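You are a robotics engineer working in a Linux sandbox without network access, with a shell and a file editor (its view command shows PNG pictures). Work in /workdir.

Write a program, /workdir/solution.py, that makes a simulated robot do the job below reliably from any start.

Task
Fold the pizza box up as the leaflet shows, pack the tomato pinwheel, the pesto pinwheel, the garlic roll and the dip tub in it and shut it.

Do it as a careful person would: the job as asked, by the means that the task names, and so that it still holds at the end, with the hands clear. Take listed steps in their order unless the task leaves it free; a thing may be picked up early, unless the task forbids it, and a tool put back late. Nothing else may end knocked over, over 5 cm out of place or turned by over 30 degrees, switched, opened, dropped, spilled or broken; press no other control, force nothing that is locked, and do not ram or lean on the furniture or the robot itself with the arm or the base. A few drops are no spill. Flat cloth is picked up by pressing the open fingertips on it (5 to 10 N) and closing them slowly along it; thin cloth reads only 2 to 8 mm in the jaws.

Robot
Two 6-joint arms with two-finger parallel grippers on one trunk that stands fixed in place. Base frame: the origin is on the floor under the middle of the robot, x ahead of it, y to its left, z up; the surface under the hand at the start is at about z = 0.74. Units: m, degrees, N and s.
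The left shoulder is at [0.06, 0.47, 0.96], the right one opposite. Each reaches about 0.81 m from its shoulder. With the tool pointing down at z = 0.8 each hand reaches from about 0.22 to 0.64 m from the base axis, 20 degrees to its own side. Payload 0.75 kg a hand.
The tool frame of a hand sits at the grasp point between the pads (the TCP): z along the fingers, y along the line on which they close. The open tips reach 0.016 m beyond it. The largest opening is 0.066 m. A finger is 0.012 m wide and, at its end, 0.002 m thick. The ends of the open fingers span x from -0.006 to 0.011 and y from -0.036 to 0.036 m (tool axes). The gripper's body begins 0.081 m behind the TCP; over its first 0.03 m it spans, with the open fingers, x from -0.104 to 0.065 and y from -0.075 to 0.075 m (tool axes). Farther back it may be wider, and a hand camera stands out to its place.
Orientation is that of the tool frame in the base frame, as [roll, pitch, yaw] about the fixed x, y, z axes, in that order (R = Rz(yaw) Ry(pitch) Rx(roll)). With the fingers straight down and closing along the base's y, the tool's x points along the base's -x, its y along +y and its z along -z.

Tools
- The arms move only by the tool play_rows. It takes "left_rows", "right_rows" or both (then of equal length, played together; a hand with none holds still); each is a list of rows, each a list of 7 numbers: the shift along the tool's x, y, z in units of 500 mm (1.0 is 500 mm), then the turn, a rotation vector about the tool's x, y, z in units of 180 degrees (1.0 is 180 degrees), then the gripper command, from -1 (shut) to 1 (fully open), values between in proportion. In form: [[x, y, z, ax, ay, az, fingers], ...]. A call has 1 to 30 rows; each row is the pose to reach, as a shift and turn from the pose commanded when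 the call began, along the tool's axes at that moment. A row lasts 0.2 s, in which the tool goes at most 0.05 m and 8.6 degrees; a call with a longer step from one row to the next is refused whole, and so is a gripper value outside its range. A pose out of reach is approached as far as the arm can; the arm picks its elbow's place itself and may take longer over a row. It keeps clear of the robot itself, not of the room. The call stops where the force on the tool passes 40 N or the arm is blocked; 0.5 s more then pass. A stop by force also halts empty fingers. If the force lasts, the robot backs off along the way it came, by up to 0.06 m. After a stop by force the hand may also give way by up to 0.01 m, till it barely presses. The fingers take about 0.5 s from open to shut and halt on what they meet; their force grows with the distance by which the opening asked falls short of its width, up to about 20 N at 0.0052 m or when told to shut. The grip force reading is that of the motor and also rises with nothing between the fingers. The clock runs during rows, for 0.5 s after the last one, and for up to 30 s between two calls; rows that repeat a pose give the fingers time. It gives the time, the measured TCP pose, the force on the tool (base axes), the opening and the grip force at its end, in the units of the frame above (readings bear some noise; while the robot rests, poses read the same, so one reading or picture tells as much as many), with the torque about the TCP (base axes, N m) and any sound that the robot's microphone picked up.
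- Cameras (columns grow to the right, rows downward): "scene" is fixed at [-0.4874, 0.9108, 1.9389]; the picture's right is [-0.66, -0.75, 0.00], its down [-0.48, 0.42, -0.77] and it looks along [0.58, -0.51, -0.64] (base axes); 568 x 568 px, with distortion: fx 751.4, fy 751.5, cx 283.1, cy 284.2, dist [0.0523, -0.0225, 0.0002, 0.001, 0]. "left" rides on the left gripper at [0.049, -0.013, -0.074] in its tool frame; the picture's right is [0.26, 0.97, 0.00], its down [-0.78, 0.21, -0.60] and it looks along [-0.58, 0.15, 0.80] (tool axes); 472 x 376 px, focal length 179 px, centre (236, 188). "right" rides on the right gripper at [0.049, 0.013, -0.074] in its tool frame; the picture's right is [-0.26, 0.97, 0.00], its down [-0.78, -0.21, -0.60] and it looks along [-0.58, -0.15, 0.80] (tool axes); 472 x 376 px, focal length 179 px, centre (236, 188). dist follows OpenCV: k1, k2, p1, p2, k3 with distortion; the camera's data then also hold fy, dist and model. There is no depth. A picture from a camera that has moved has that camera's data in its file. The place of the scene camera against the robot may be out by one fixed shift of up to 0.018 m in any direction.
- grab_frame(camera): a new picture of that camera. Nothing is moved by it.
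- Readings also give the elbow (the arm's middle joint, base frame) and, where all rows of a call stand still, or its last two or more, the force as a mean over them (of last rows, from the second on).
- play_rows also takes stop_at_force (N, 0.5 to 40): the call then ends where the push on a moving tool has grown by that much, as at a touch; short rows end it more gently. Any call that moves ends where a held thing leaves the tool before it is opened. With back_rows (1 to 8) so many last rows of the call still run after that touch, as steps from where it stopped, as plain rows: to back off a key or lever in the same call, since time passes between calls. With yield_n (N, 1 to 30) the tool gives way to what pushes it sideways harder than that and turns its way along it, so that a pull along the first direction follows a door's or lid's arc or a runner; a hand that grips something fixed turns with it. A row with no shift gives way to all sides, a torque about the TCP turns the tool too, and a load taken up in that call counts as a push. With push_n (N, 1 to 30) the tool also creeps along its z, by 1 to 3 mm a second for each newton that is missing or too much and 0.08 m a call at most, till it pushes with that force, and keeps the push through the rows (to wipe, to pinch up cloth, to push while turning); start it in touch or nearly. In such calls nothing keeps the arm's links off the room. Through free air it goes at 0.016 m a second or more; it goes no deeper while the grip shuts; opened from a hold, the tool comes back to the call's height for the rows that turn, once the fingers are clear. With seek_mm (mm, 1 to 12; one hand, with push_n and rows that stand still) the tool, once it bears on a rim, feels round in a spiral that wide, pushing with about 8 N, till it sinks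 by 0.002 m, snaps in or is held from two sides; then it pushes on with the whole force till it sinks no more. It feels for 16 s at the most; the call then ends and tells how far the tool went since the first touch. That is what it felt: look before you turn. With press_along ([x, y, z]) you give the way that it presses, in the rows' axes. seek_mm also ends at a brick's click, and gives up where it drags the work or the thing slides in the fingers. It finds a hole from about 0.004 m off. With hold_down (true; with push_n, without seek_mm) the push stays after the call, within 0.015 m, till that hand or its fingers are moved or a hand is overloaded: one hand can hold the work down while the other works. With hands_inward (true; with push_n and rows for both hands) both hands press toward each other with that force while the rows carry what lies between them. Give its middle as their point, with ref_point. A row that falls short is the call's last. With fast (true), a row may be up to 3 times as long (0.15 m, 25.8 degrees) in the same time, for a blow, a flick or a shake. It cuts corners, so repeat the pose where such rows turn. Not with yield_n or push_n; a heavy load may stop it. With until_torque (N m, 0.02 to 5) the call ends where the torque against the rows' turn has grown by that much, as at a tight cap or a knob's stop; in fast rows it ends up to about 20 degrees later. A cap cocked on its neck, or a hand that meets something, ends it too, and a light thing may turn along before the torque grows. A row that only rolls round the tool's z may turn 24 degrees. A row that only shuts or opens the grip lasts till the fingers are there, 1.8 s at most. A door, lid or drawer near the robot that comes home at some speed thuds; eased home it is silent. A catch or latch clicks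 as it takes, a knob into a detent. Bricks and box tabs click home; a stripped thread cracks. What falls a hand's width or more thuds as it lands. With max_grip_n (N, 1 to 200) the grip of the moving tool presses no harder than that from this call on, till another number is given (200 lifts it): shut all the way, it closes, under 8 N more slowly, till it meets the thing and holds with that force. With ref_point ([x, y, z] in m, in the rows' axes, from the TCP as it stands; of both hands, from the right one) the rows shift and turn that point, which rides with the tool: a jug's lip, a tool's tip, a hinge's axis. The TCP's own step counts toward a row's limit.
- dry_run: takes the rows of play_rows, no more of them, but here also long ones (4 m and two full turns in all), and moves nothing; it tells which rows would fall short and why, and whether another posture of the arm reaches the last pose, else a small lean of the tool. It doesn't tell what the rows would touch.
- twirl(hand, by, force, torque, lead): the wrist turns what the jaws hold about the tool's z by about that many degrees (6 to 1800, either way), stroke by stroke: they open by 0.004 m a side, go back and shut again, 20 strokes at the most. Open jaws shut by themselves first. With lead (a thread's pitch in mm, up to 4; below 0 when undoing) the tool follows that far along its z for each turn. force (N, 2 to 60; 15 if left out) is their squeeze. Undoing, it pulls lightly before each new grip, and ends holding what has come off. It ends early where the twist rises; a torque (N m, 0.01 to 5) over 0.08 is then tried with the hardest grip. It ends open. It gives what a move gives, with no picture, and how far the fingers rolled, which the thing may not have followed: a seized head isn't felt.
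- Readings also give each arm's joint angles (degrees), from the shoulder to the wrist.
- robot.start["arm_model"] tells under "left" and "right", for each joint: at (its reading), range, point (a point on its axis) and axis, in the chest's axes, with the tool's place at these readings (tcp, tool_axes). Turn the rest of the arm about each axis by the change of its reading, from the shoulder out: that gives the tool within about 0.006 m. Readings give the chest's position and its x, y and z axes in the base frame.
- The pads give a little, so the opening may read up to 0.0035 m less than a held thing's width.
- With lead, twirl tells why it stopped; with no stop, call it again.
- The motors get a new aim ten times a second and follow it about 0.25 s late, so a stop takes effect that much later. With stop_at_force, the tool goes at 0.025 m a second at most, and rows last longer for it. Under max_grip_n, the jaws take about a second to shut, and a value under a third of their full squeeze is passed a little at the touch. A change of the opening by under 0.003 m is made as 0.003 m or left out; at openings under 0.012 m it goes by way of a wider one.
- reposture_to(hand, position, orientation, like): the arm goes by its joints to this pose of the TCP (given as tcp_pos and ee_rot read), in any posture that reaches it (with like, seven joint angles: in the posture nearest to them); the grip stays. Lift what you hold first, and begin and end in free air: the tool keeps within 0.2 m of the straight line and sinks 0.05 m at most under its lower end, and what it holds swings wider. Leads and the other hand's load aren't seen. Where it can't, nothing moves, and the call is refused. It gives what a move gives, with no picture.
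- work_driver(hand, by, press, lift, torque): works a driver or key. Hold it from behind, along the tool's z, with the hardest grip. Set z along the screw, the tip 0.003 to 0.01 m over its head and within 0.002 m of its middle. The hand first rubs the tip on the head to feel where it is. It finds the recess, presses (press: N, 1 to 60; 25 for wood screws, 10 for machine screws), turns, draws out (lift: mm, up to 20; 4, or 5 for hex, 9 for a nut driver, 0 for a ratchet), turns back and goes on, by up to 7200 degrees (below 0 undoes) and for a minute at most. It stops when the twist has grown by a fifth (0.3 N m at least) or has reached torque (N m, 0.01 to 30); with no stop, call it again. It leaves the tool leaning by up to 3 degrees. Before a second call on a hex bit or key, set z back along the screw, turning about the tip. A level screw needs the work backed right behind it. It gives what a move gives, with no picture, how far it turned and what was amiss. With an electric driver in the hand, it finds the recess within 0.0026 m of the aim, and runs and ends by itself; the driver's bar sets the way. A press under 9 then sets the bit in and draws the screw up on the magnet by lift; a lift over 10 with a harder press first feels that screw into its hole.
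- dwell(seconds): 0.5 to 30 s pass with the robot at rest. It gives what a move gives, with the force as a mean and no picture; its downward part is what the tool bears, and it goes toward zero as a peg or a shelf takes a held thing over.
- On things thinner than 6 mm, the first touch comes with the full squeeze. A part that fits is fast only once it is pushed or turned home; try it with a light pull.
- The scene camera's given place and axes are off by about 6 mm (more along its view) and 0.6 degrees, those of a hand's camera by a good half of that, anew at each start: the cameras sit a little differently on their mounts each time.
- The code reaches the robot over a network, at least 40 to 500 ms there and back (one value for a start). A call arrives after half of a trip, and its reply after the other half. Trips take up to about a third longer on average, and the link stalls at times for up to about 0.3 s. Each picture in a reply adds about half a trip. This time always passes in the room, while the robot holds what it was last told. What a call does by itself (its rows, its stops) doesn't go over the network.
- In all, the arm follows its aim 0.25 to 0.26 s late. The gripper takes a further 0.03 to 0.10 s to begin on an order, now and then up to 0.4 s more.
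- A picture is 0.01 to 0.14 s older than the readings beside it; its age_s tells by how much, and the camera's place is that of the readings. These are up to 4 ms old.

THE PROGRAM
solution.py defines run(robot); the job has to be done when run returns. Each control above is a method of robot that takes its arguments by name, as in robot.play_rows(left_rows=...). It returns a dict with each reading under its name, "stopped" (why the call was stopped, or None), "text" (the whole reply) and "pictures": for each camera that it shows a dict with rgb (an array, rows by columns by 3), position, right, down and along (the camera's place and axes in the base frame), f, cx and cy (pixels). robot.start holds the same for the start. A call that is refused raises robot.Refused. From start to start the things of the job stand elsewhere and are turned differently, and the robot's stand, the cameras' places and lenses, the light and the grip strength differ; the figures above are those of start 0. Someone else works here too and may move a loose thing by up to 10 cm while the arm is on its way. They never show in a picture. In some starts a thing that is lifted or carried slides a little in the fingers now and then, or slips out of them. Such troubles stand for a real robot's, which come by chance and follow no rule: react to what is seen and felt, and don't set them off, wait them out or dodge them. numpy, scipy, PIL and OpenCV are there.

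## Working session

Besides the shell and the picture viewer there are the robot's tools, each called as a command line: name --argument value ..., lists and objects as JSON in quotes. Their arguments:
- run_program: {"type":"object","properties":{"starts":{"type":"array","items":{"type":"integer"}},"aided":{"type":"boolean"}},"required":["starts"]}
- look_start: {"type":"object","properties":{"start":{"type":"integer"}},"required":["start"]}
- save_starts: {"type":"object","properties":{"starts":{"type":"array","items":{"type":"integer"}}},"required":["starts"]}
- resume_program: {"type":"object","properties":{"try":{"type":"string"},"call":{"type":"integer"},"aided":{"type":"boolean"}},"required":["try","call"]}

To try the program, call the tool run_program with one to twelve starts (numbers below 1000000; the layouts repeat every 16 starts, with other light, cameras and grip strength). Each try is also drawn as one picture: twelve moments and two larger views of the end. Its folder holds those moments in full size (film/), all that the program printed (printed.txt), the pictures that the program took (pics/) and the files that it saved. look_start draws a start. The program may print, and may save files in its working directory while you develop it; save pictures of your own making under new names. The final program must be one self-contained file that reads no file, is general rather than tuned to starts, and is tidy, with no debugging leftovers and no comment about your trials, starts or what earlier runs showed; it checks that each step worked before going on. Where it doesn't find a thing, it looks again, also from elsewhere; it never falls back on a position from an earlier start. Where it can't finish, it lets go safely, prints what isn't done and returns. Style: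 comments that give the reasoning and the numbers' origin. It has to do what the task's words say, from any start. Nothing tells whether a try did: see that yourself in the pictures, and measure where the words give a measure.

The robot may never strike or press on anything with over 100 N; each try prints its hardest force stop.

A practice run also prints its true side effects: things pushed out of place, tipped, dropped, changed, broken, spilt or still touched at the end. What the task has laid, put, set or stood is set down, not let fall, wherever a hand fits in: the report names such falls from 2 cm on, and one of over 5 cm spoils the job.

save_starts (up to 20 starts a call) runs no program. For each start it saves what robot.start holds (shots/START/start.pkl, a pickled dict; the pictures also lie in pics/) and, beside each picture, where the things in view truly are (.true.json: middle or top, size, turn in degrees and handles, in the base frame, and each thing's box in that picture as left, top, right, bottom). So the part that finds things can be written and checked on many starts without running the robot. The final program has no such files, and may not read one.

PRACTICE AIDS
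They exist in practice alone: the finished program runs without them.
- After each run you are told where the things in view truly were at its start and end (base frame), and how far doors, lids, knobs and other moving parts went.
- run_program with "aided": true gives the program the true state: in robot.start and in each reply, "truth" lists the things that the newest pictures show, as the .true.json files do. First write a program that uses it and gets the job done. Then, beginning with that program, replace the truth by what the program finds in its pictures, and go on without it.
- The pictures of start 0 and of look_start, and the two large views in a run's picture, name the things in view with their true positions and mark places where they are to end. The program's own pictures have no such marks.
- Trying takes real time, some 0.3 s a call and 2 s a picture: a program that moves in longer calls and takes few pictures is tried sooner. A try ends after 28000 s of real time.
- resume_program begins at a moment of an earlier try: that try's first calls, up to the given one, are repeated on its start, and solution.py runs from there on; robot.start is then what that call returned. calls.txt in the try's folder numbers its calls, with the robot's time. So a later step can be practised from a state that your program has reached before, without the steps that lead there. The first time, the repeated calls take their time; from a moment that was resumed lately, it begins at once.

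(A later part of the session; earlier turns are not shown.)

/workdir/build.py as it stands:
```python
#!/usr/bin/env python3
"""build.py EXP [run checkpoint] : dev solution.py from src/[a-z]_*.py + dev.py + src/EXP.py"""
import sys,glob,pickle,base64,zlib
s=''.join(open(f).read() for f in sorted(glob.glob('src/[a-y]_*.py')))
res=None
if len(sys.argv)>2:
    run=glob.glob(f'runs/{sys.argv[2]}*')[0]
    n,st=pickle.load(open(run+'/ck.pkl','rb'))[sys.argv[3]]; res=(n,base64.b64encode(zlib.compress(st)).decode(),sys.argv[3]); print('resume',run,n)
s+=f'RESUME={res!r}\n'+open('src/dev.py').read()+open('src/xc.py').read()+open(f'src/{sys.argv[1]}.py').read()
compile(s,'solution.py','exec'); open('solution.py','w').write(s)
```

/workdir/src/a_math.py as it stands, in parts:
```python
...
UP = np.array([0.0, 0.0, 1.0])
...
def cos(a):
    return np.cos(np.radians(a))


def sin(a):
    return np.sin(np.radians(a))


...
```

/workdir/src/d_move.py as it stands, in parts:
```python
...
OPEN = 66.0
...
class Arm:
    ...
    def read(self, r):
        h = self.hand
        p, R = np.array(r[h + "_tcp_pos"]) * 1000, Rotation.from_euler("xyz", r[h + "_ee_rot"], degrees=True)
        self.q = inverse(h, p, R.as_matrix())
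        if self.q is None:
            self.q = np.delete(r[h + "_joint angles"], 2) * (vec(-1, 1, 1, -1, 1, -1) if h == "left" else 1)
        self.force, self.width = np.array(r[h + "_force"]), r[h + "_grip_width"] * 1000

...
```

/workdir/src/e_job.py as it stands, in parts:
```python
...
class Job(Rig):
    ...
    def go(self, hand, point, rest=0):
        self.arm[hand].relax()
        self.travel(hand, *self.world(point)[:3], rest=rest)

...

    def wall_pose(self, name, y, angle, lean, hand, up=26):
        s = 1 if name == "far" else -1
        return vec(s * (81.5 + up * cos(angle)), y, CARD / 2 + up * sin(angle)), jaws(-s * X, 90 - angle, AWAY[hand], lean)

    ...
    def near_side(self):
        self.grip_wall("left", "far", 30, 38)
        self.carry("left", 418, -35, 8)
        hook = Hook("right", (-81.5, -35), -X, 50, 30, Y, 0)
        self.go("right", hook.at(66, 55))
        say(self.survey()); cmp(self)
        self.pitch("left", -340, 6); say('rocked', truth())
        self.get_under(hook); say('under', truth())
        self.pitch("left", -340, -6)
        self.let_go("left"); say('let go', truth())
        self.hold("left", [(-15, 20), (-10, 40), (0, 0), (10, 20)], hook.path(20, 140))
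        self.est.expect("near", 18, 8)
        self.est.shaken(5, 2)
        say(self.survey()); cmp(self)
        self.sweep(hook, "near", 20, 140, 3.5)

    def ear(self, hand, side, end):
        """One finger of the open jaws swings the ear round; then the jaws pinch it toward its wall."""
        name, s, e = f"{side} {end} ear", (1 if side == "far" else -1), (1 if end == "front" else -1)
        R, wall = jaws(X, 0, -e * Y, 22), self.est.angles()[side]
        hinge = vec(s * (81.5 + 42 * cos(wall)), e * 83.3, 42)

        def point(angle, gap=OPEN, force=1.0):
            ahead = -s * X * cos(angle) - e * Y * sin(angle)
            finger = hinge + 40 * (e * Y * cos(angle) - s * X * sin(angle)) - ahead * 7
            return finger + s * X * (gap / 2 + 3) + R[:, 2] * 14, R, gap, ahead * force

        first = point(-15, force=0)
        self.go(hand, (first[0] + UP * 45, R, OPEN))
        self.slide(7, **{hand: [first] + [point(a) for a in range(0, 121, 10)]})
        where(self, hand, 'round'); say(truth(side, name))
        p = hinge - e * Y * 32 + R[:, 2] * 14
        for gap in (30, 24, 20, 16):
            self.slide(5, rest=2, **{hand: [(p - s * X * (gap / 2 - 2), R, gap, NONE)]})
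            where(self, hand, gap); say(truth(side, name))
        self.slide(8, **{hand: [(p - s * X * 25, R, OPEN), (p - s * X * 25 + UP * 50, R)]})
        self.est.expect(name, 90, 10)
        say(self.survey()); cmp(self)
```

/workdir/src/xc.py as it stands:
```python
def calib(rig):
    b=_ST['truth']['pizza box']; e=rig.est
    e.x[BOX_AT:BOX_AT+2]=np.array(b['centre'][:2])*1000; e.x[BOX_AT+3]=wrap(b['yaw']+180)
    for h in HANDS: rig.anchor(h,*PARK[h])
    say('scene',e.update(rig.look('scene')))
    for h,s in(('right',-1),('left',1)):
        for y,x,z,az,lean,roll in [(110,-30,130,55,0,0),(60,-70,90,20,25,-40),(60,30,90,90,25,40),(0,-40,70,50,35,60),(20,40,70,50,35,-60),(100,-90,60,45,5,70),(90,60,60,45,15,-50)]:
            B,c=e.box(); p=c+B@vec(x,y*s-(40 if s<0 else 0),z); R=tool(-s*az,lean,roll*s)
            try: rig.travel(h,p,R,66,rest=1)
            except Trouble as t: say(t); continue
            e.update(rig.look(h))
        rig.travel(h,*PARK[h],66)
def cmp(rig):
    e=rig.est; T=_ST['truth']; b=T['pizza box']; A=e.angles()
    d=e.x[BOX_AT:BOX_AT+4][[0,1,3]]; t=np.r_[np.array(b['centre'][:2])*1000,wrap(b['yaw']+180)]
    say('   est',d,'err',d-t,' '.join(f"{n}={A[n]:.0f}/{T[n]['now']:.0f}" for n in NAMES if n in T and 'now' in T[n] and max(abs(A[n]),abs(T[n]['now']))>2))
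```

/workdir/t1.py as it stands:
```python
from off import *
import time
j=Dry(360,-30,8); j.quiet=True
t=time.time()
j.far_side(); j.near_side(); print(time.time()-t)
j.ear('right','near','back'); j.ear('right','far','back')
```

```bash
cd /workdir && python3 - <<'EOF'
s=open('src/e_job.py').read()
s=s.replace('''        def point(angle, gap=OPEN, force=1.0):
            ahead = -s * X * cos(angle) - e * Y * sin(angle)
            finger = hinge + 40 * (e * Y * cos(angle) - s * X * sin(angle)) - ahead * 7
            return finger + s * X * (gap / 2 + 3) + R[:, 2] * 14, R, gap, ahead * force

        first = point(-15, force=0)
        self.go(hand, (first[0] + UP * 45, R, OPEN))''','''        def point(angle, force=1.0):
            ahead = -s * X * cos(angle) - e * Y * sin(angle)
            face = hinge + 38 * (e * Y * cos(angle) - s * X * sin(angle)) - ahead * 7 + 3 * s * X
            gap = max(0, s * (hinge - face)[0] + 12)
            return face + s * X * gap / 2 + R[:, 2] * 16, R, gap, ahead * force

        first = point(-18, force=0)
        self.go(hand, (first[0] + UP * 45, R, 0))''')
s=s.replace("hand, up=26)","hand, up=30)").replace('"far", 30, 38)','"far", 35, 35)').replace("R[:, 2] * 14","R[:, 2] * 16")
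s=s.replace("[(p - s * X * 25, R, OPEN), (p - s * X * 25 + UP * 50, R)]","[(p - s * X * 18, R, 60), (p - s * X * 18 + UP * 50, R)]")
open('src/e_job.py','w').write(s)
EOF
python3 t1.py 2>&1 | tail; ./build.py x2 017 far
```

```text
r far_side 10 [ 55  34 109  38  35 -72] arm 153 stand=5
r far_side 7 [ 55  32 109  37  36 -71] arm 138 stand=5
r lift<far_side 5 [ 55  26 109  33  41 -65] arm 141 stand=10
r get_under<near_side 11 [ 66  34 106 -50  33   9] arm 138 stand=2
3.2610042095184326
r ear 14 [ 28  52  54  22  67 -78] arm 59 leaflet=10
r ear 22 [ 34  53  61  23  58 -76] arm 71 leaflet=10
resume runs/017_start13 63
```

resume_program --try "runs/017_start13" --call 63 --aided true

```text
start 13: the program ran to its end; ended at 185 s after 33 calls; force stops 0; side effects: pizza box is still touched; pizza box right side is still touched; pizza box right back ear is still touched; picture: runs/018_start13/film.png
truly, at the start (base frame, m): pizza box middle [0.416, -0.017, 0.741], turned -172.0 degrees; tomato pinwheel middle [0.354, 0.251, 0.764], turned -53.0 degrees; pizza box inside top [0.416, -0.019, 0.743], turned -172.0 degrees; pesto pinwheel middle [0.406, 0.321, 0.764], turned 77.0 degrees; garlic roll middle [0.473, 0.264, 0.767], turned -83.0 degrees; dip tub middle [0.523, 0.335, 0.767], turned -83.0 degrees; serving board middle [0.437, 0.293, 0.746], turned -83.0 degrees; pizza box right side middle [0.31, -0.032, 0.741], turned to 0.0 degrees (shut 90.0, open 0.0); pizza box right front ear middle [0.294, 0.079, 0.741], turned to -0.0 degrees (shut 90.0, open 0.0); pizza box right back ear middle [0.327, -0.142, 0.741], turned to 0.0 degrees (shut 90.0, open 0.0); pizza box front wall middle [0.399, 0.094, 0.741], turned to -0.0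 degrees (shut 90.0, open 0.0); pizza box back wall middle [0.432, -0.127, 0.741], turned to -0.0 degrees (shut 90.0, open 0.0); pizza box wall top middle [0.395, 0.122, 0.741], turned to -0.0 degrees (shut 90.0, open 0.0); pizza box inner wall middle [0.391, 0.149, 0.741], turned to 0.0 degrees (shut 90.0, open 0.0); pizza box right lid wing middle [0.353, -0.25, 0.741], turned to 0.0 degrees (shut 90.0, open 0.0); pizza box left side middle [0.521, -0.001, 0.741], turned to 0.0 degrees (shut 90.0, open 0.0)
truly, at the end (base frame, m): pizza box middle [0.438, -0.006, 0.744], turned -168.0 degrees; tomato pinwheel middle [0.354, 0.251, 0.764], turned -53.0 degrees; pesto pinwheel middle [0.406, 0.321, 0.764], turned 77.0 degrees; garlic roll middle [0.473, 0.264, 0.767], turned -83.0 degrees; dip tub middle [0.523, 0.335, 0.767], turned -83.0 degrees; pizza box right back ear middle [0.393, -0.128, 0.768], turned to 2.9 degrees (shut 90.0, open 0.0); pizza box right side middle [0.37, -0.019, 0.766], turned to 118.3 degrees (shut 90.0, open 0.0); pizza box front wall middle [0.416, 0.104, 0.742], turned to 1.5 degrees (shut 90.0, open 0.0); pizza box right front ear middle [0.347, 0.091, 0.763], turned to -1.0 degrees (shut 90.0, open 0.0); pizza box left side middle [0.523, 0.012, 0.768], turned to 77.6 degrees (shut 90.0, open 0.0); pizza box wall top middle [0.41, 0.131, 0.742], turned to 0.3 degrees (shut 90.0, open 0.0); pizza box back wall middle [0.461, -0.115, 0.746], turned to -1.6 degrees (shut 90.0, open 0.0); pizza box left front ear middle [0.501, 0.122, 0.765], turned to -0.6 degrees (shut 90.0, open 0.0); pizza box inner wall middle [0.405, 0.159, 0.742], turned to -0.0 degrees (shut 90.0, open 0.0); pizza box right lid wing middle [0.388, -0.242,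 0.745], turned to 0.2 degrees (shut 90.0, open 0.0); pizza box left back ear middle [0.546, -0.097, 0.771], turned to -0.5 degrees (shut 90.0, open 0.0)
truly, parts that move: pizza box right side turns from 90 (shut) to 0 (open) degrees: 0 at the start, -5 to 137.7 on the way, 118.3 at the end; pizza box right front ear turns from 90 (shut) to 0 (open) degrees: -0 at the start, -6.4 to 0.1 on the way, -1 at the end; pizza box right back ear turns from 90 (shut) to 0 (open) degrees: 0 at the start, -6.3 to 14.4 on the way, 2.9 at the end; pizza box front wall turns from 90 (shut) to 0 (open) degrees: -0 at the start, -0 to 1.5 on the way, 1.5 at the end; pizza box back wall turns from 90 (shut) to 0 (open) degrees: -0 at the start, -5 to 1.6 on the way, -1.6 at the end; pizza box wall top turns from 90 (shut) to 0 (open) degrees: -0 at the start, -0 to 0.3 on the way, 0.3 at the end; pizza box inner wall turns from 90 (shut) to 0 (open) degrees: 0 at the start, 0 to 0 on the way, -0 at the end; pizza box right lid wing turns from 90 (shut) to 0 (open) degrees: 0 at the start, 0 to 0.2 on the way, 0.2 at the end
CRASH
```

```bash
cd /workdir && cat $(ls -d runs/* | tail -1)/log.txt
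```

```text
[65] gripped left tip [87.1 36.1 26.5] off [-0.9  1.1 -4.3] F [ 3.7 -1.7  5.4] w 1.8
[70] [(270, 356), (75, 77), (237, 281)]
[70]    est [419.3 -34.8   7.5] err [ 3.3 -1.8 -0.5] far=77/77
[71] rocked back=2 far=73 far front ear=-1 near=1 box [417. -36. 772.] 7.0 tilt 8
[72] under back=2 far=73 far front ear=-1 near=1 box [417. -36. 772.] 8.0 tilt 8
[74] let go far=78 far front ear=-1 near=1 box [424. -33. 745.] 8.0 tilt 2
[74] stance left [-10.   40.    3.9] [ 31.2  38.5 180.6  95.8  68.2  34.8 128.7  73.9  91.4  97.7 318.3]
[79] [(179, 301), (106, 158), (147, 194)]
[79]    est [427.4 -34.1   7.2] err [ 2.4 -1.1  0.2] far=76/78 near=11/11
[84] swept right tip [-24.8 -33.4  43.1] off [0.8 1.6 0.2] F [-3.7  3.4  6. ] w 66.1
[84] far=78 far front ear=-1 near=138 near front ear=-6 near back ear=-6 box [426. -33. 741.] 8.0 tilt 0 {'table': 24, 'stand': 101, 'leaflet': 199, 'food': 179, 'box': 21, 'arm': 21}
[89] [(58, 203), (80, 139), (114, 149)]
[89]    est [427.3 -34.    7.2] err [ 1.3 -1.  -0.8] far=76/78 near=77/77
[89] == checkpoint near call 89 t 166.7
[91] round right tip [-80.6 -82.9  20.4] off [ -0.2 -18.5  -6.8] F [-14.6 -26.3   7.9] w 46.1
[91] near=113 near back ear=14 box [436. -22. 743.] 12.0 tilt 1
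[92] 30 right tip [-70.  -69.6  17.4] off [  8.1 -24.3  -9.8] F [ -9.3 -25.2   5.1] w 29.9
[92] near=116 near back ear=1 box [437. -12. 741.] 11.0 tilt 0
[93] 24 right tip [-72.3 -65.6  17.3] off [  8.8 -20.3  -9.8] F [  8.4 -11.9  -5.7] w 24.1
[93] near=115 near back ear=3 box [435. -11. 742.] 10.0 tilt 0
[94] 20 right tip [-73.5 -64.5  17.9] off [  9.6 -19.2  -9.3] F [11.5 -8.5 -7.4] w 20.7
[94] near=114 near back ear=4 box [433. -11. 742.] 9.0 tilt 0
[95] 16 right tip [-75.6 -63.3  18.3] off [  9.5 -18.   -8.9] F [  7.8 -12.5  -7.1] w 16.0
[95] near=114 near back ear=6 box [431. -12. 742.] 7.0 tilt 0
[96]    !! play_rows stopped in row 10 (right hand): the arm was blocked (hand on something outside); the commanded pose is now the measured one ['stopped in row 10 (right hand): the arm was blocked (hand on something outside); the commanded pose is now the measured one']
[96] y", line 979, in main
    stages(j,('dragged',drag),('far',far),('near',near),('ears',ears))
  File "solution.py", line 953, in stages
    if on: f(); checkpoint(rig,n)
  File "solution.py", line 978, in ears
    j.ear('right','near','back'); j.ear('right','far','back')
  File "solution.py", line 890, in ear
    self.slide(8, **{hand: [(p - s * X * 18, R, 60), (p - s * X * 18 + UP * 50, R)]})
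  File "solution.py", line 720, in slide
    self.move(step=step, rest=rest, **{h: [self.world(p) for p in path] for h, path in paths.items()})
  File "solution.py", line 586, in move
    return self.play({h: t + t[-1:] * rest for h, t in tracks.items()}, **options)
  File "solution.py", line 562, in play
    raise Trouble(self.reply["stopped"] or short[0])
<run_path>.Trouble: stopped in row 10 (right hand): the arm was blocked (hand on something outside); the commanded pose is now the measured one
```

```bash
cd /workdir && ls && wc -l src/*.py && cat build.py && cat src/a_math.py src/b_box.py
```

```text
build.py
cal.pkl
hull.npy
lib.py
mont.py
off.py
pics
runs
shots
solution.py
src
start0
t1.py
t2.py
t3.py
t4.py
t5.py
t6.py
t7.py
t8.py
t9.py
v
  142 src/a_math.py
  103 src/b_box.py
   44 src/base0.py
  193 src/c_est.py
  219 src/d_move.py
   59 src/dev.py
   20 src/e1.py
   20 src/e2.py
   13 src/e3.py
  237 src/e_job.py
   29 src/kin0.py
   72 src/vis0.py
   17 src/x1.py
    9 src/x2.py
    7 src/x3.py
   16 src/xc.py
 1200 total
#!/usr/bin/env python3
"""build.py EXP [run checkpoint] : dev solution.py from src/[a-z]_*.py + dev.py + src/EXP.py"""
import sys,glob,pickle,base64,zlib
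s=''.join(open(f).read() for f in sorted(glob.glob('src/[a-y]_*.py')))
res=None
if len(sys.argv)>2:
    run=glob.glob(f'runs/{sys.argv[2]}*')[0]
    n,st=pickle.load(open(run+'/ck.pkl','rb'))[sys.argv[3]]; res=(n,base64.b64encode(zlib.compress(st)).decode(),sys.argv[3]); print('resume',run,n)
s+=f'RESUME={res!r}\n'+open('src/dev.py').read()+open('src/xc.py').read()+open(f'src/{sys.argv[1]}.py').read()
compile(s,'solution.py','exec'); open('solution.py','w').write(s)
from itertools import product

import cv2
import numpy as np
from scipy.ndimage import map_coordinates
from scipy.spatial.transform import Rotation

# Lengths are millimetres and angles degrees throughout; only the calls to the robot use metres.
HANDS = ("left", "right")
UP = np.array([0.0, 0.0, 1.0])


def turn(vec):
    return cv2.Rodrigues(np.radians(np.asarray(vec, float)))[0]


def turn_vec(R):
    return Rotation.from_matrix(R).as_rotvec(degrees=True)


def Rx(a):
    return turn([a, 0, 0])


def Ry(a):
    return turn([0, a, 0])


def Rz(a):
    return turn([0, 0, a])


def vec(*a):
    return np.array(a, float)


def norm(v):
    return float(np.linalg.norm(v))


def unit(v):
    return np.asarray(v, float) / norm(v)


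def cos(a):
    return np.cos(np.radians(a))


def sin(a):
    return np.sin(np.radians(a))


def atan2(y, x):
    return np.degrees(np.arctan2(y, x))


def wrap(a):
    return (a + 180) % 360 - 180


class Trouble(Exception):
    """A step did not come out as it should."""


# ---------------------------------------------------------------- the arm

# Link lengths from robot.start["arm_model"], with all joints turned back to zero.
UPPER = vec(59.55, 0, 300)
FORE = 300.0
WRIST_TO_TCP = 199.7
DOWN = np.diag([-1.0, 1.0, -1.0])
SHOULDER = {"left": vec(60, 470, 960), "right": vec(60, -470, 960)}


def forward(hand, q):
    """TCP, tool axes and the six joints' axes and points."""
    s = SHOULDER[hand]
    R0 = Rz(q[0])
    elbow = s + R0 @ Ry(q[1]) @ UPPER
    R2 = R0 @ Ry(q[1] + q[2])
    wrist = elbow + R2[:, 2] * FORE
    R3 = R2 @ Rz(q[3])
    R = R3 @ Ry(q[4]) @ Rz(q[5])
    axes = np.array([UP, R0[:, 1], R0[:, 1], R2[:, 2], R3[:, 1], R[:, 2]])
    return wrist + R[:, 2] * WRIST_TO_TCP, R, axes, np.array([s, s, elbow, wrist, wrist, wrist])


def inverse(hand, p, R):
    """The joints for a tool pose (elbow up, wrist bent down), or None out of reach."""
    w = p - R[:, 2] * WRIST_TO_TCP - SHOULDER[hand]
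    a, skew = norm(UPPER), atan2(UPPER[0], UPPER[2])
    c = (w @ w - a * a - FORE * FORE) / (2 * a * FORE)
    if c > 0.9995:
        return None
    bend = np.degrees(np.arccos(c))
    q0 = atan2(w[1], w[0])
    q1 = atan2(np.hypot(w[0], w[1]), w[2]) - atan2(FORE * sin(bend), a + FORE * c) - skew
    M = (Rz(q0) @ Ry(q1 + bend + skew)).T @ R
    q4 = np.degrees(np.arccos(np.clip(M[2, 2], -1, 1)))
    return vec(q0, q1, bend + skew, atan2(M[1, 2], M[0, 2]), q4, atan2(M[2, 1], -M[2, 0]))


def weight_torque(hand, q):
    """Rough torque of the arm's own weight on each joint (N m): three lumps, upper arm to hand."""
    _, R, axes, at = forward(hand, q)
    torque = np.zeros(6)
    for last, kg, c in ((1, 0.8, 0.3 * at[1] + 0.7 * at[2]), (2, 0.75, 0.4 * at[2] + 0.6 * at[3]),
                        (5, 0.9, at[3] + 90 * R[:, 2] - 12 * R[:, 0])):
        arm = (c - at[:last + 1]) / 1000
        torque[:last + 1] += 9.81 * kg * (axes[:last + 1, 1] * arm[:, 0] - axes[:last + 1, 0] * arm[:, 1])
    return torque


def tool(azimuth, lean, roll=0.0):
    """Fingers leaning from straight down toward an azimuth; at roll 0 the camera is underneath."""
    return Rz(azimuth) @ Ry(-lean) @ DOWN @ Rz(roll)


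def aimed(azimuth, lean, closing):
    """As tool(), rolled so that the tool's y lies as nearly as it can along `closing`."""
    z = tool(azimuth, lean)[:, 2]
    y = unit(closing - z * (z @ closing))
    return np.array([np.cross(y, z), y, z]).T


def balls(hand, q, gap):
    """The arm from the elbow on as spheres (x, y, z, radius); the first ten are the fingers."""
    p, R, _, at = forward(hand, q)
    lens = 13 if hand == "right" else -13
    local = [(x, s * (gap / 2 + y), z, r) for x, y, z, r in
             ((2.5, 2, 12, 5), (2, 5, 0, 9), (1, 9, -15, 13), (0, 12, -32, 18), (0, 15, -55, 24)) for s in (1, -1)]
    local += [(0, y, -91, 25) for y in (-56, -28, 0, 28, 56)]
    local += [(50, lens, -82, 13), (-50, 0, -125, 16), (-88, 0, -116, 30), (-6, 0, -128, 32), (0, 0, -165, 28)]
    local = np.array(local, float)
    fore = [np.r_[at[3] + (at[2] - at[3]) * k / FORE, r] for k, r in ((0, 32), (50, 42), (95, 42), (150, 30), (210, 30))]
    return np.r_[np.c_[local[:, :3] @ R.T + p, local[:, 3]], fore]


def apart(a, b):
    return float((np.linalg.norm(a[:, None, :3] - b[:, :3], axis=2) - a[:, None, 3] - b[:, 3]).min())


# ---------------------------------------------------------------- the box

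# Box frame: origin on the table under the middle of the base, +y toward the front wall, -y toward
# the lid, +x toward the side that is far from the robot. Outlines are those of the flat blank.
CARD = 3.0


def mirror(outline):
    return [(-x, y) for x, y in outline[::-1]]


def both(half):
    return half + mirror(half)


def blank():
    """name: (parent, a point of its crease, the crease's axis for folding inward, outline)."""
    panels = {
        "base": (None, (0, 0), (0, 0), both([(81.5, -86.5), (81.5, 86.5)])),
        "front": ("base", (0, 86.5), (1, 0), both([(81.6, 86.5), (81.6, 136.5)])),
        "top": ("front", (0, 136.5), (1, 0), both([(78, 136.5), (78, 143.6)])),
        "inner": ("top", (0, 143.6), (1, 0),
                  both([(78, 143.6), (75.5, 192), (62, 192), (60, 195), (29, 195), (27, 192)])),
        "back": ("base", (0, -86.5), (-1, 0), both([(81.4, -136.6), (81.4, -86.5)])),
        "lid": ("back", (0, -136.6), (-1, 0), both([(77.2, -299), (77.3, -136.6)])),
        "flap": ("lid", (0, -299), (-1, 0), both([(60, -340.3), (71, -299)])),
    }
    for s, side in ((1, "far"), (-1, "near")):
        f = (lambda outline: outline) if s > 0 else mirror
        panels[side] = ("base", (81.5 * s, 0), (0, -s),
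                        f([(81.5, -83.3), (131.5, -83.3), (131.5, 83.3), (81.5, 83.3)]))
        panels[side + " front ear"] = (side, (0, 83.3), (1, 0), f(
            [(84.9, 83.3), (129.7, 83.3), (129.7, 123.8), (119, 142.4), (84.9, 142.4)]))
        panels[side + " back ear"] = (side, (0, -83.3), (-1, 0), f(
            [(84.9, -139.4), (119.2, -139.4), (129.7, -120), (129.7, -83.3), (84.9, -83.3)]))
        panels[side + " wing"] = ("lid", (77.3 * s, 0), (0, -s), f(
            [(77.3, -291), (117.9, -275.5), (118, -188), (109.8, -169.3), (101.4, -156.6),
             (93.5, -148.6), (86, -143.3), (77.3, -141.8)]))
    return {k: (v[0], vec(*v[1], CARD / 2), vec(*v[2], 0), np.array(v[3], float)) for k, v in panels.items()}


PANELS = blank()
NAMES = list(PANELS)
PANEL_BLOCK = {k: (np.r_[v[3].min(0), 0], np.r_[v[3].max(0), CARD]) for k, v in PANELS.items()}
SLOT = [(26.8, 77), (26.8, 81.5), (63.2, 81.5), (63.2, 77)]


def inside(outline, p):
    a, b = outline[:, None], np.roll(outline, -1, 0)[:, None]
    across = (a[..., 1] > p[:, 1]) != (b[..., 1] > p[:, 1])
    x = a[..., 0] + (b[..., 0] - a[..., 0]) * (p[:, 1] - a[..., 1]) / (b[..., 1] - a[..., 1] + 1e-9)
    return (across & (p[:, 0] < x)).sum(0) % 2 == 1


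def edge_samples():
    """Points every 4 mm along the panels' rims: panel, place, outward normal, the panel beyond a crease."""
    rims = [(n, PANELS[n][3]) for n in NAMES] + [("base", np.array(s)) for s in (SLOT, mirror(SLOT))]
    panel, place, normal, beyond = [], [], [], []
    for name, outline in rims:
        for a, b in zip(outline, np.roll(outline, -1, 0)):
            length = norm(b - a)
            if length < 4:
                continue
            count, t = max(1, int(length / 4)), (b - a) / length
            p = a + np.outer(1.5 + (np.arange(count) + 0.5) / count * (length - 3), t)
            n = vec(t[1], -t[0])
            other = np.full(count, -1)
            for k, m in enumerate(NAMES):
                if m != name:
                    other[inside(PANELS[m][3], p + n)] = k
            panel += [NAMES.index(name)] * count
            place += list(p)
            normal += [n] * count
            beyond += list(other)
    return np.array(panel), np.array(place), np.array(normal), np.array(beyond)


EDGE_PANEL, EDGE_PLACE, EDGE_NORMAL, EDGE_BEYOND = edge_samples()


def ancestry():
    moves = np.zeros((len(NAMES), len(NAMES)), bool)
    for i, name in enumerate(NAMES):
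        while name != "base":
            moves[i, NAMES.index(name)] = True
            name = PANELS[name][0]
    return moves


MOVED_BY = ancestry()


def fold(angles, R=np.eye(3), t=np.zeros(3)):
    """For each panel the map (R, t) from the flat blank to its folded place."""
    out = {"base": (R, t)}
    for name, (parent, pivot, axis, _) in PANELS.items():
        if parent:
            Rp, tp = out[parent]
            Q = turn(axis * angles.get(name, 0.0))
            out[name] = (Rp @ Q, tp + Rp @ (pivot - Q @ pivot))
    return out
```

```bash
cd /workdir && cat src/c_est.py src/d_move.py
```

```text
# ---------------------------------------------------------------- seeing


class Camera:
    """A picture with the place it was taken from."""

    def __init__(self, name, pic, q=None):
        self.name, self.q, self.rgb = name, q, np.asarray(pic["rgb"])
        self.given = (np.array(pic["position"]) * 1000, np.array([pic["right"], pic["down"], pic["along"]]).T)
        self.p, self.R = self.given
        self.f = vec(pic["f"], pic.get("fy", pic["f"]))
        self.centre = vec(pic["cx"], pic["cy"]) - 0.5
        self.dist = np.array(pic["dist"]) if "dist" in pic else None
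        im = self.rgb.astype(np.float32)
        self.light = cv2.GaussianBlur(im.mean(2), (0, 0), 0.7)
        # Card is far redder than it is blue; the table, the leaflet and the robot are grey.
        self.brown = cv2.GaussianBlur(im[..., 0] - im[..., 2], (0, 0), 0.7)

    def project(self, P):
        Q = (P - self.p) @ self.R
        x = Q[..., :2] / np.maximum(Q[..., 2:], 1.0)
        if self.dist is not None:
            k1, k2, p1, p2, k3 = self.dist
            r2, a, b = np.minimum((x * x).sum(-1, keepdims=True), 1), x[..., :1], x[..., 1:]
            x = x * (1 + r2 * (k1 + r2 * (k2 + r2 * k3))) + np.concatenate(
                [2 * p1 * a * b + p2 * (r2 + 2 * a * a), p1 * (r2 + 2 * b * b) + 2 * p2 * a * b], -1)
        return x * self.f + self.centre

    def sample(self, image, u, outside=np.nan):
        return map_coordinates(image, [u[..., 1], u[..., 0]], order=1, cval=outside)


# Layout of the estimate: for each arm 6 joint offsets, 2 flexes under weight and the camera's seat
# (shift, turn); the scene camera's seat; the box's x, y, table height and yaw; one angle a crease.
ARM_AT = {"left": 0, "right": 14}
SCENE_AT, BOX_AT, CREASE_AT = 28, 34, 38
STATE = CREASE_AT + len(NAMES)


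class Estimate:
    """All that is only known from pictures, as one Gaussian, updated picture by picture."""

    def __init__(self):
        arm = [0.7, 0.5, 0.5, 2.0, 0.7, 4.0, 0.05, 0.1, 2.2, 2.2, 2.2, 0.4, 0.4, 0.4]
        spread = vec(*arm, *arm, 12, 12, 12, 0.7, 0.7, 0.7, 20, 20, 0.5, 4, *[0.02] * len(NAMES))
        self.x, self.C = np.zeros(STATE), np.diag(spread ** 2)
        self.x[BOX_AT + 2] = 740

    def joint_error(self, hand, q, x=None):
        x = (self.x if x is None else x)[ARM_AT[hand]:]
        return x[:6] + vec(0, x[6], x[7], 0, 0, 0) * weight_torque(hand, q)

    def box(self, x=None):
        x = self.x if x is None else x
        return Rz(x[BOX_AT + 3]), x[BOX_AT:BOX_AT + 3].copy()

    def angles(self, x=None):
        return dict(zip(NAMES, (self.x if x is None else x)[CREASE_AT:STATE]))

    def panels(self, x=None):
        return fold(self.angles(x), *self.box(x))

    def reset(self, i, value, spread):
        self.x[i] = value
        self.C[i, :] = self.C[:, i] = 0
        self.C[i, i] = spread ** 2

    def expect(self, name, angle, spread):
        self.reset(CREASE_AT + NAMES.index(name), angle, spread)

    def shaken(self, shift, yaw):
        for i, s in ((0, shift), (1, shift), (3, yaw)):
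            self.C[BOX_AT + i, BOX_AT + i] += s * s

    def seat(self, cam, x):
        """Put the camera where x says (x[STATE:] is this picture's own small error).

        Returns the screws (index, turn axis, point, shift) by which the entries of x move it."""
        p, R = cam.given
        eye, none = np.eye(3), np.zeros(3)
        if cam.name == "scene":
            i, pivot, frame, screws = SCENE_AT, p, eye, []
        else:
            a = ARM_AT[cam.name]
            p0, R0 = forward(cam.name, cam.q)[:2]
            pivot, frame, axes, at = forward(cam.name, cam.q + self.joint_error(cam.name, cam.q, x))
            p, R, i = pivot + frame @ R0.T @ (p - p0), frame @ R0.T @ R, a + 8
            load = weight_torque(cam.name, cam.q)
            screws = [(a + j, axes[j], at[j], none) for j in range(6)]
            screws += [(a + 5 + j, axes[j] * load[j], at[j], none) for j in (1, 2)]
        for first, axes in ((i, frame), (STATE, eye)):
            p, R = p + axes @ x[first:first + 3], turn(axes @ x[first + 3:first + 6]) @ R
            screws += [(first + j, none, p, axes[:, j]) for j in range(3)]
            screws += [(first + 3 + j, axes[:, j], p, none) for j in range(3)]
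        cam.p, cam.R = p, R
        return screws

    def place(self, cam):
        self.seat(cam, np.r_[self.x, np.zeros(6)])
        return cam

    def rims(self, cam, x):
        """The rim samples on the faces that look toward the camera: places and outward normals."""
        panels = self.panels(x)
        P, N = np.zeros((len(EDGE_PANEL), 3)), np.zeros((len(EDGE_PANEL), 3))
        facing = np.zeros(len(EDGE_PANEL))
        for k, name in enumerate(NAMES):
            R, t = panels[name]
            m = EDGE_PANEL == k
            mid = EDGE_PLACE[m] @ R[:, :2].T + R[:, 2] * CARD / 2 + t
            facing[m] = (cam.p - mid) @ R[:, 2] / np.linalg.norm(cam.p - mid, axis=1)
            P[m] = mid + np.outer(np.sign(facing[m]), R[:, 2] * CARD / 2)
            N[m] = EDGE_NORMAL[m] @ R[:, :2].T
        return panels, P, N, facing

    @staticmethod
    def crossings(cam, panels, P):
        """For the sight line to each point: is card in front of it, is card behind it?"""
        ray = P - cam.p
        depth = np.linalg.norm(ray, axis=1)
        before, behind = np.zeros(len(P), bool), np.zeros(len(P), bool)
        for name, (R, t) in panels.items():
            o, d = (cam.p - t) @ R, ray @ R
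            s = (CARD / 2 - o[2]) / np.where(abs(d[:, 2]) < 1e-6, 1e-6, d[:, 2])
            hit = (s > 0) & inside(PANELS[name][3], o[:2] + s[:, None] * d[:, :2])
            before |= hit & (s * depth < depth - 2)
            behind |= hit & (s * depth >= depth - 2)
        return before, behind

    def update(self, cam, hidden=None, rounds=7):
        """Pull the estimate onto the card's edges in a picture. Returns (matched, expected) samples."""
        own = [0.2] * 3 + [0.01] * 3 if cam.name == "scene" else [0.7] * 3 + [0.15] * 3
        prior = np.r_[self.x, np.zeros(6)]
        C = np.zeros((STATE + 6, STATE + 6))
        C[:STATE, :STATE], C[STATE:, STATE:] = self.C, np.diag(vec(*own) ** 2)
        info, x, wide = np.linalg.inv(C), prior.copy(), C
        level = np.percentile(cam.brown, 92)
        robot = cv2.dilate((cv2.blur(cam.light, (7, 7)) < 48).astype(np.float32), np.ones((5, 5)))
        for k in range(rounds):
            screws = self.seat(cam, x)
            panels, P, N, facing = self.rims(cam, x)
            u = cam.project(P)
            ok = (EDGE_BEYOND < 0) & ((P - cam.p) @ cam.R[:, 2] > 25) & (abs(facing) > 0.12)
            ok &= cam.sample(robot, u, 1) == 0
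            i = np.flatnonzero(ok)
            before, behind = self.crossings(cam, panels, P[i] + N[i] * 1.5)
            i = i[~before & ~behind]
            P, N, u = P[i], N[i], u[i]
            if len(i) < 8:
                return 0, len(i)
            D = np.stack([cam.project(P + e * 0.1) - u for e in np.eye(3)], -1) * 10
            tangent = np.cross(np.array([panels[n][0][:, 2] for n in NAMES])[EDGE_PANEL[i]], N)
            n = np.einsum("nij,nj->ni", D, tangent)[:, ::-1] * [1, -1]
            n /= np.linalg.norm(n, axis=1)[:, None] + 1e-9
            n *= np.sign(np.einsum("ni,nij,nj->n", n, D, N))[:, None]
            g = np.einsum("ni,nij->nj", n, D)
            J = np.zeros((len(i), STATE + 6))
            swing = lambda axis, at: (g * np.cross(np.radians(axis), P - at)).sum(1)
            for j, axis, at, shift in screws:
                J[:, j] = -swing(axis, at) - g @ shift
            J[:, BOX_AT:BOX_AT + 3] = g
            J[:, BOX_AT + 3] = swing(UP, x[BOX_AT:BOX_AT + 3])
            for j, name in enumerate(NAMES):
                R, t = panels[name]
                J[:, CREASE_AT + j] = swing(R @ PANELS[name][2], R @ PANELS[name][1] + t) * MOVED_BY[EDGE_PANEL[i], j]
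            # Search as far as the doubt that is left; it is narrowed from round to round.
            reach = np.clip(2.5 * np.sqrt(((J @ wide) * J).sum(1)), 2.5, 30)
            s = np.arange(-np.ceil(reach.max()) - 1.5, np.ceil(reach.max()) + 1.6, 0.5)
            line = u[:, None] + s[:, None] * n[:, None]
            profile = cam.sample(cam.brown, line)
            fall, s = np.nan_to_num(profile[:, :-4] - profile[:, 4:]), s[2:-2]
            fall[cam.sample(robot, line[:, 2:-2], 1) > 0] = 0
            best = np.argmax(fall * np.exp(-0.4 * (s / reach[:, None]) ** 2) * (abs(s) <= reach[:, None]), 1)
            best, row = np.clip(best, 1, len(s) - 2), np.arange(len(i))
            a, b, c = fall[row, best - 1], fall[row, best], fall[row, best + 1]
            miss = s[best] + 0.5 * np.clip((a - c) / (2 * np.minimum(a - 2 * b + c, -1e-6)), -1, 1)
            found = (b > 0.2 * level) & (a > 0) & (c > 0)
            step, scale = np.zeros(STATE + 6), np.maximum(0.6, reach / 5)
            for _ in range(5):
                # Neighbouring samples share their errors, so four of them count as one.
                w = found / (1 + ((miss - J @ step) / scale) ** 2) ** 1.5 / scale ** 2 / 4
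                H = info + J.T @ (J * w[:, None])
                step = np.linalg.solve(H, J.T @ (w * miss) + info @ (prior - x))
            x = x + step
            post = np.linalg.inv(H)
            wide = post + C * 0.3 ** (k + 1)
        good = found & (abs(miss - J @ step) < 1.2)
        self.seat(cam, x)
        self.x, self.C = x[:STATE], (post + post.T)[:STATE, :STATE] / 2
        cam.fit = (u, miss[:, None] * n + u, found, good, i)
        return int(good.sum()), len(i)


# ---------------------------------------------------------------- moving

# Where a joint comes to rest against its command (degrees), after rising and after falling:
# a fixed part plus a part per N m of the arm's weight. Measured on slow steps in free air.
TRAIL_RISING = (vec(-0.18, -0.27, -0.49, -0.15, -0.25, -0.1), vec(0, 0.061, 0.11, 0, 0.27, 0))
TRAIL_FALLING = (vec(0.17, 0.62, 0.21, 0.15, 0.19, 0.1), vec(0, 0.242, 0.167, 0, 0.27, 0))
# The middle of the line between the two fingertips, in tool axes.
TIP = vec(2.5, 0, 16)
OPEN = 66.0
# The joints' servo stiffness (N m a degree) and the range that they may be sent to.
STIFFNESS = vec(2.5, 4.6, 4.0, 1.4, 0.65, 0.2)
LOWEST, HIGHEST = vec(-170, -100, 14, -170, 4, -170), vec(170, 69, 170, 170, 120, 170)


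OTHER = {"left": "right", "right": "left"}
PARK = {"left": (vec(330, 400, 980), tool(-10, 10)), "right": (vec(330, -400, 980), tool(10, 10))}


class Arm:
    def __init__(self, hand, reading, estimate):
        self.hand, self.est = hand, estimate
        self.read(reading)
        self.goal, self.way, self.trim = self.q.copy(), np.zeros(6), np.zeros(6)
        self.sent = forward(hand, self.q - self.trail(self.q))[:2]
        self.gap, self.push = OPEN, np.zeros(3)

    def read(self, r):
        h = self.hand
        p, R = np.array(r[h + "_tcp_pos"]) * 1000, Rotation.from_euler("xyz", r[h + "_ee_rot"], degrees=True)
        self.q = inverse(h, p, R.as_matrix())
        if self.q is None:
            self.q = np.delete(r[h + "_joint angles"], 2) * (vec(-1, 1, 1, -1, 1, -1) if h == "left" else 1)
        self.force, self.width = np.array(r[h + "_force"]), r[h + "_grip_width"] * 1000

    def trail(self, q):
        load = weight_torque(self.hand, q)
        rising, falling = (a + b * load for a, b in (TRAIL_RISING, TRAIL_FALLING))
        return (rising * (1 + self.way) + falling * (1 - self.way)) / 2

    def pose(self, q=None):
        """Where the fingertips truly are, and the tool's true axes."""
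        q = self.q if q is None else q
        p, R = forward(self.hand, q + self.est.joint_error(self.hand, q))[:2]
        return p + R @ TIP, R

    def aim(self):
        return self.pose(self.goal)

    def reaches(self, p, R):
        q = inverse(self.hand, p - R @ TIP, R)
        return q is not None and (q >= LOWEST).all() and (q <= HIGHEST).all()

    def joints_for(self, p, R):
        q = inverse(self.hand, p - R @ TIP, R)
        if not self.reaches(p, R):
            raise Trouble(f"the {self.hand} arm can't reach {np.round(p)} {q}")
        return q - self.est.joint_error(self.hand, q)

    def relax(self):
        self.push, self.trim = np.zeros(3), np.zeros(6)

    def lever(self, q):
        """Joint torques (N m) for each newton at the fingertips."""
        p, R, axes, at = forward(self.hand, q)
        return np.cross(axes, p + R @ TIP - at) / 1000

    def command(self, q):
        """The pose to send so that the joints come to rest at q, given the way each one turns."""
        self.way = np.clip(self.way + (q - self.goal) / 0.06, -1, 1)
        self.goal = q
        return forward(self.hand, q - self.trail(q) + self.trim + self.lever(q) @ self.push / STIFFNESS)[:2]


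class Rig:
    """The robot with both arms steered by true fingertip poses."""

    def __init__(self, robot):
        self.robot, self.est = robot, Estimate()
        self.arm = {h: Arm(h, robot.start, self.est) for h in HANDS}
        self.blocks = {"table": ((265, -900, 0), (2000, 900, 740)), "stand": ((-900, -900, 0), (180, 900, 838)),
                       "leaflet": ((640, -240, 0), (900, 240, 1050)), "food": ((290, 185, 0), (700, 420, 783))}

    def took(self, reply):
        self.reply = reply
        for arm in self.arm.values():
            arm.read(reply)

    def anchor(self, hand, p, R):
        """Rows are relative to the last command, so set that once by an absolute move."""
        arm = self.arm[hand]
        arm.goal, arm.trim = arm.q, np.zeros(6)
        p, R = arm.sent = arm.command(arm.joints_for(p, R))
        self.took(self.robot.reposture_to(hand=hand, position=(p / 1000).tolist(),
                                          orientation=Rotation.from_matrix(R).as_euler("xyz", degrees=True).tolist()))

    def play(self, tracks, **options):
        """tracks: for each hand a list of (joints, gap), one a row. Returns why it stopped, or None."""
        count = max(len(t) for t in tracks.values())
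        poses = {h: [self.arm[h].sent + (self.arm[h].gap,)] for h in tracks}
        for k in range(count):
            new = {}
            for h, track in tracks.items():
                q, gap, *push = track[min(k, len(track) - 1)]
                self.arm[h].push = push[0] if push else self.arm[h].push
                new[h] = self.arm[h].command(q) + (gap,)
            # The limits of a row are 50 mm and 8.6 degrees.
            parts = int(np.ceil(max(1, *(max(norm(new[h][0] - poses[h][-1][0]) / 48,
                                             norm(turn_vec(poses[h][-1][1].T @ new[h][1])) / 8.3) for h in tracks))))
            for h, (p, R, gap) in new.items():
                p0, R0, _ = poses[h][-1]
                w = turn_vec(R0.T @ R)
                poses[h] += [(p0 + (p - p0) * j / parts, R0 @ turn(w * j / parts), gap) for j in range(1, parts + 1)]
        for first in range(1, len(poses[h]), 30):
            rows = {}
            for h in tracks:
                arm, part = self.arm[h], poses[h][first:first + 30]
                p0, R0 = arm.sent
                rows[h + "_rows"] = [np.r_[R0.T @ (p - p0) / 500, turn_vec(R0.T @ R) / 180,
                                           np.clip(2 * gap / OPEN - 1, -1, 1)].tolist() for p, R, gap in part]
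                arm.sent, arm.gap = part[-1][:2], part[-1][2]
            self.took(self.robot.play_rows(**rows, **options))
            short = [k + ": " + str(v) for k, v in self.reply.items() if "out of reach" in k]
            if self.reply["stopped"] or short:
                raise Trouble(self.reply["stopped"] or short[0])
        return None

    def track(self, hand, points, step):
        """Rows along straight lines through (tip, axes[, gap[, push]]) points, `step` mm a row."""
        arm = self.arm[hand]
        (p0, R0), gap0, push0, rows = arm.aim(), arm.gap, arm.push, []
        for point in points:
            p, R, gap, push = tuple(point) + (gap0, push0)[len(point) - 2:]
            w = turn_vec(R0.T @ R)
            n = int(np.ceil(max(norm(p - p0) / step, norm(w) / min(7.0, step * 0.6), abs(gap - gap0) / (2 * step),
                                norm(push - push0) / 6, 1e-3)))
            for k in np.arange(1, n + 1) / n:
                rows.append((arm.joints_for(p0 + (p - p0) * k, R0 @ turn(w * k)), gap0 + (gap - gap0) * k,
                             push0 + (push - push0) * k))
            p0, R0, gap0, push0 = p, R, gap, push
        if step < 8:
            # Take up the joints' friction before the tips have anywhere to go.
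            lead = rows[0][0] - arm.goal
            rows.insert(0, (arm.goal + np.clip(lead, -0.12, 0.12), arm.gap))
        return rows

    def move(self, step=35.0, rest=0, options={}, **paths):
        tracks = {h: self.track(h, path, step) for h, path in paths.items()}
        return self.play({h: t + t[-1:] * rest for h, t in tracks.items()}, **options)

    def distances(self, spheres):
        """How far some spheres are from the furniture, the food and the box."""
        p, r = spheres[:, :3], spheres[:, 3]
        to_block = lambda p, lo, hi: (np.linalg.norm(p - np.clip(p, lo, hi), axis=1) - r).min()
        far = {name: to_block(p, lo, hi) for name, (lo, hi) in self.blocks.items()}
        far["box"] = min(to_block((p - t) @ R, *PANEL_BLOCK[name]) for name, (R, t) in self.shape.items())
        return far

    def room(self, hand, q, gap):
        mine, other = balls(hand, q + self.est.joint_error(hand, q), gap), self.arm[OTHER[hand]]
        return dict(self.distances(mine), arm=apart(mine, balls(other.hand, other.goal, other.gap)))

    def route(self, hand, q1, gap):
        """Joint rows through free air: straight in the joints if that is clear, else over the top."""
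        arm = self.arm[hand]
        self.shape = self.est.panels()
        widest = max(gap, arm.gap)
        free = lambda q: min(self.room(hand, q, widest).values())

        def raised(q, by):
            p, R = arm.pose(q)
            back = unit((SHOULDER[hand] - p) * [1, 1, 0])
            for share in (0, 0.3, 0.6, 1):
                if arm.reaches(p + by * (UP + share * back), R):
                    return arm.joints_for(p + by * (UP + share * back), R)
            return q

        def rows(*stops):
            out = []
            for a, b in zip(stops, stops[1:]):
                n = int(np.ceil(max(abs(b - a) / vec(3, 3, 3.5, 6, 6, 7)) + 1e-6))
                out += [a + (b - a) * k / n for k in range(1, n + 1)]
            return out

        q0, home = arm.goal, arm.joints_for(*PARK[hand])
        enough = min(15, free(q0) - 1, free(q1) - 1)
        ways = [(), *[(raised(q0, by), raised(q1, by)) for by in (30, 70, 120)]]
        ways += [(ways[2][0], home, ways[2][1]), (ways[3][0], home, ways[3][1])]
        best = None
        for way in ways:
            track = rows(q0, *way, q1)
            least = min(map(free, track))
            if best is None or least > best[0]:
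                best = least, track
            if least >= enough:
                break
        if best[0] < min(enough, 0) - 3:
            raise Trouble(f"the {hand} hand has no free way")
        return best[1]

    def travel(self, hand, p, R, gap, rest=0):
        track = self.route(hand, self.arm[hand].joints_for(p, R), gap)
        self.play({hand: [(q, gap) for q in track + track[-1:] * rest]})

    def settle(self, hand, within=1.5, most=12.0, tries=3):
        """Make up for the give of the joints under load, by at most `most` mm."""
        arm = self.arm[hand]
        for _ in range(tries):
            miss = norm(arm.aim()[0] - arm.pose()[0])
            if miss < within or most <= 0:
                break
            arm.trim = arm.trim + (arm.goal - arm.q) * min(0.9, most / miss)
            most -= 0.9 * miss
            self.play({hand: [(arm.goal, arm.gap)] * 2})

    def look(self, name):
        pic = self.robot.grab_frame(camera=name)["pictures"][name]
        return self.est.place(Camera(name, pic, self.arm[name].q if name in HANDS else None))
```

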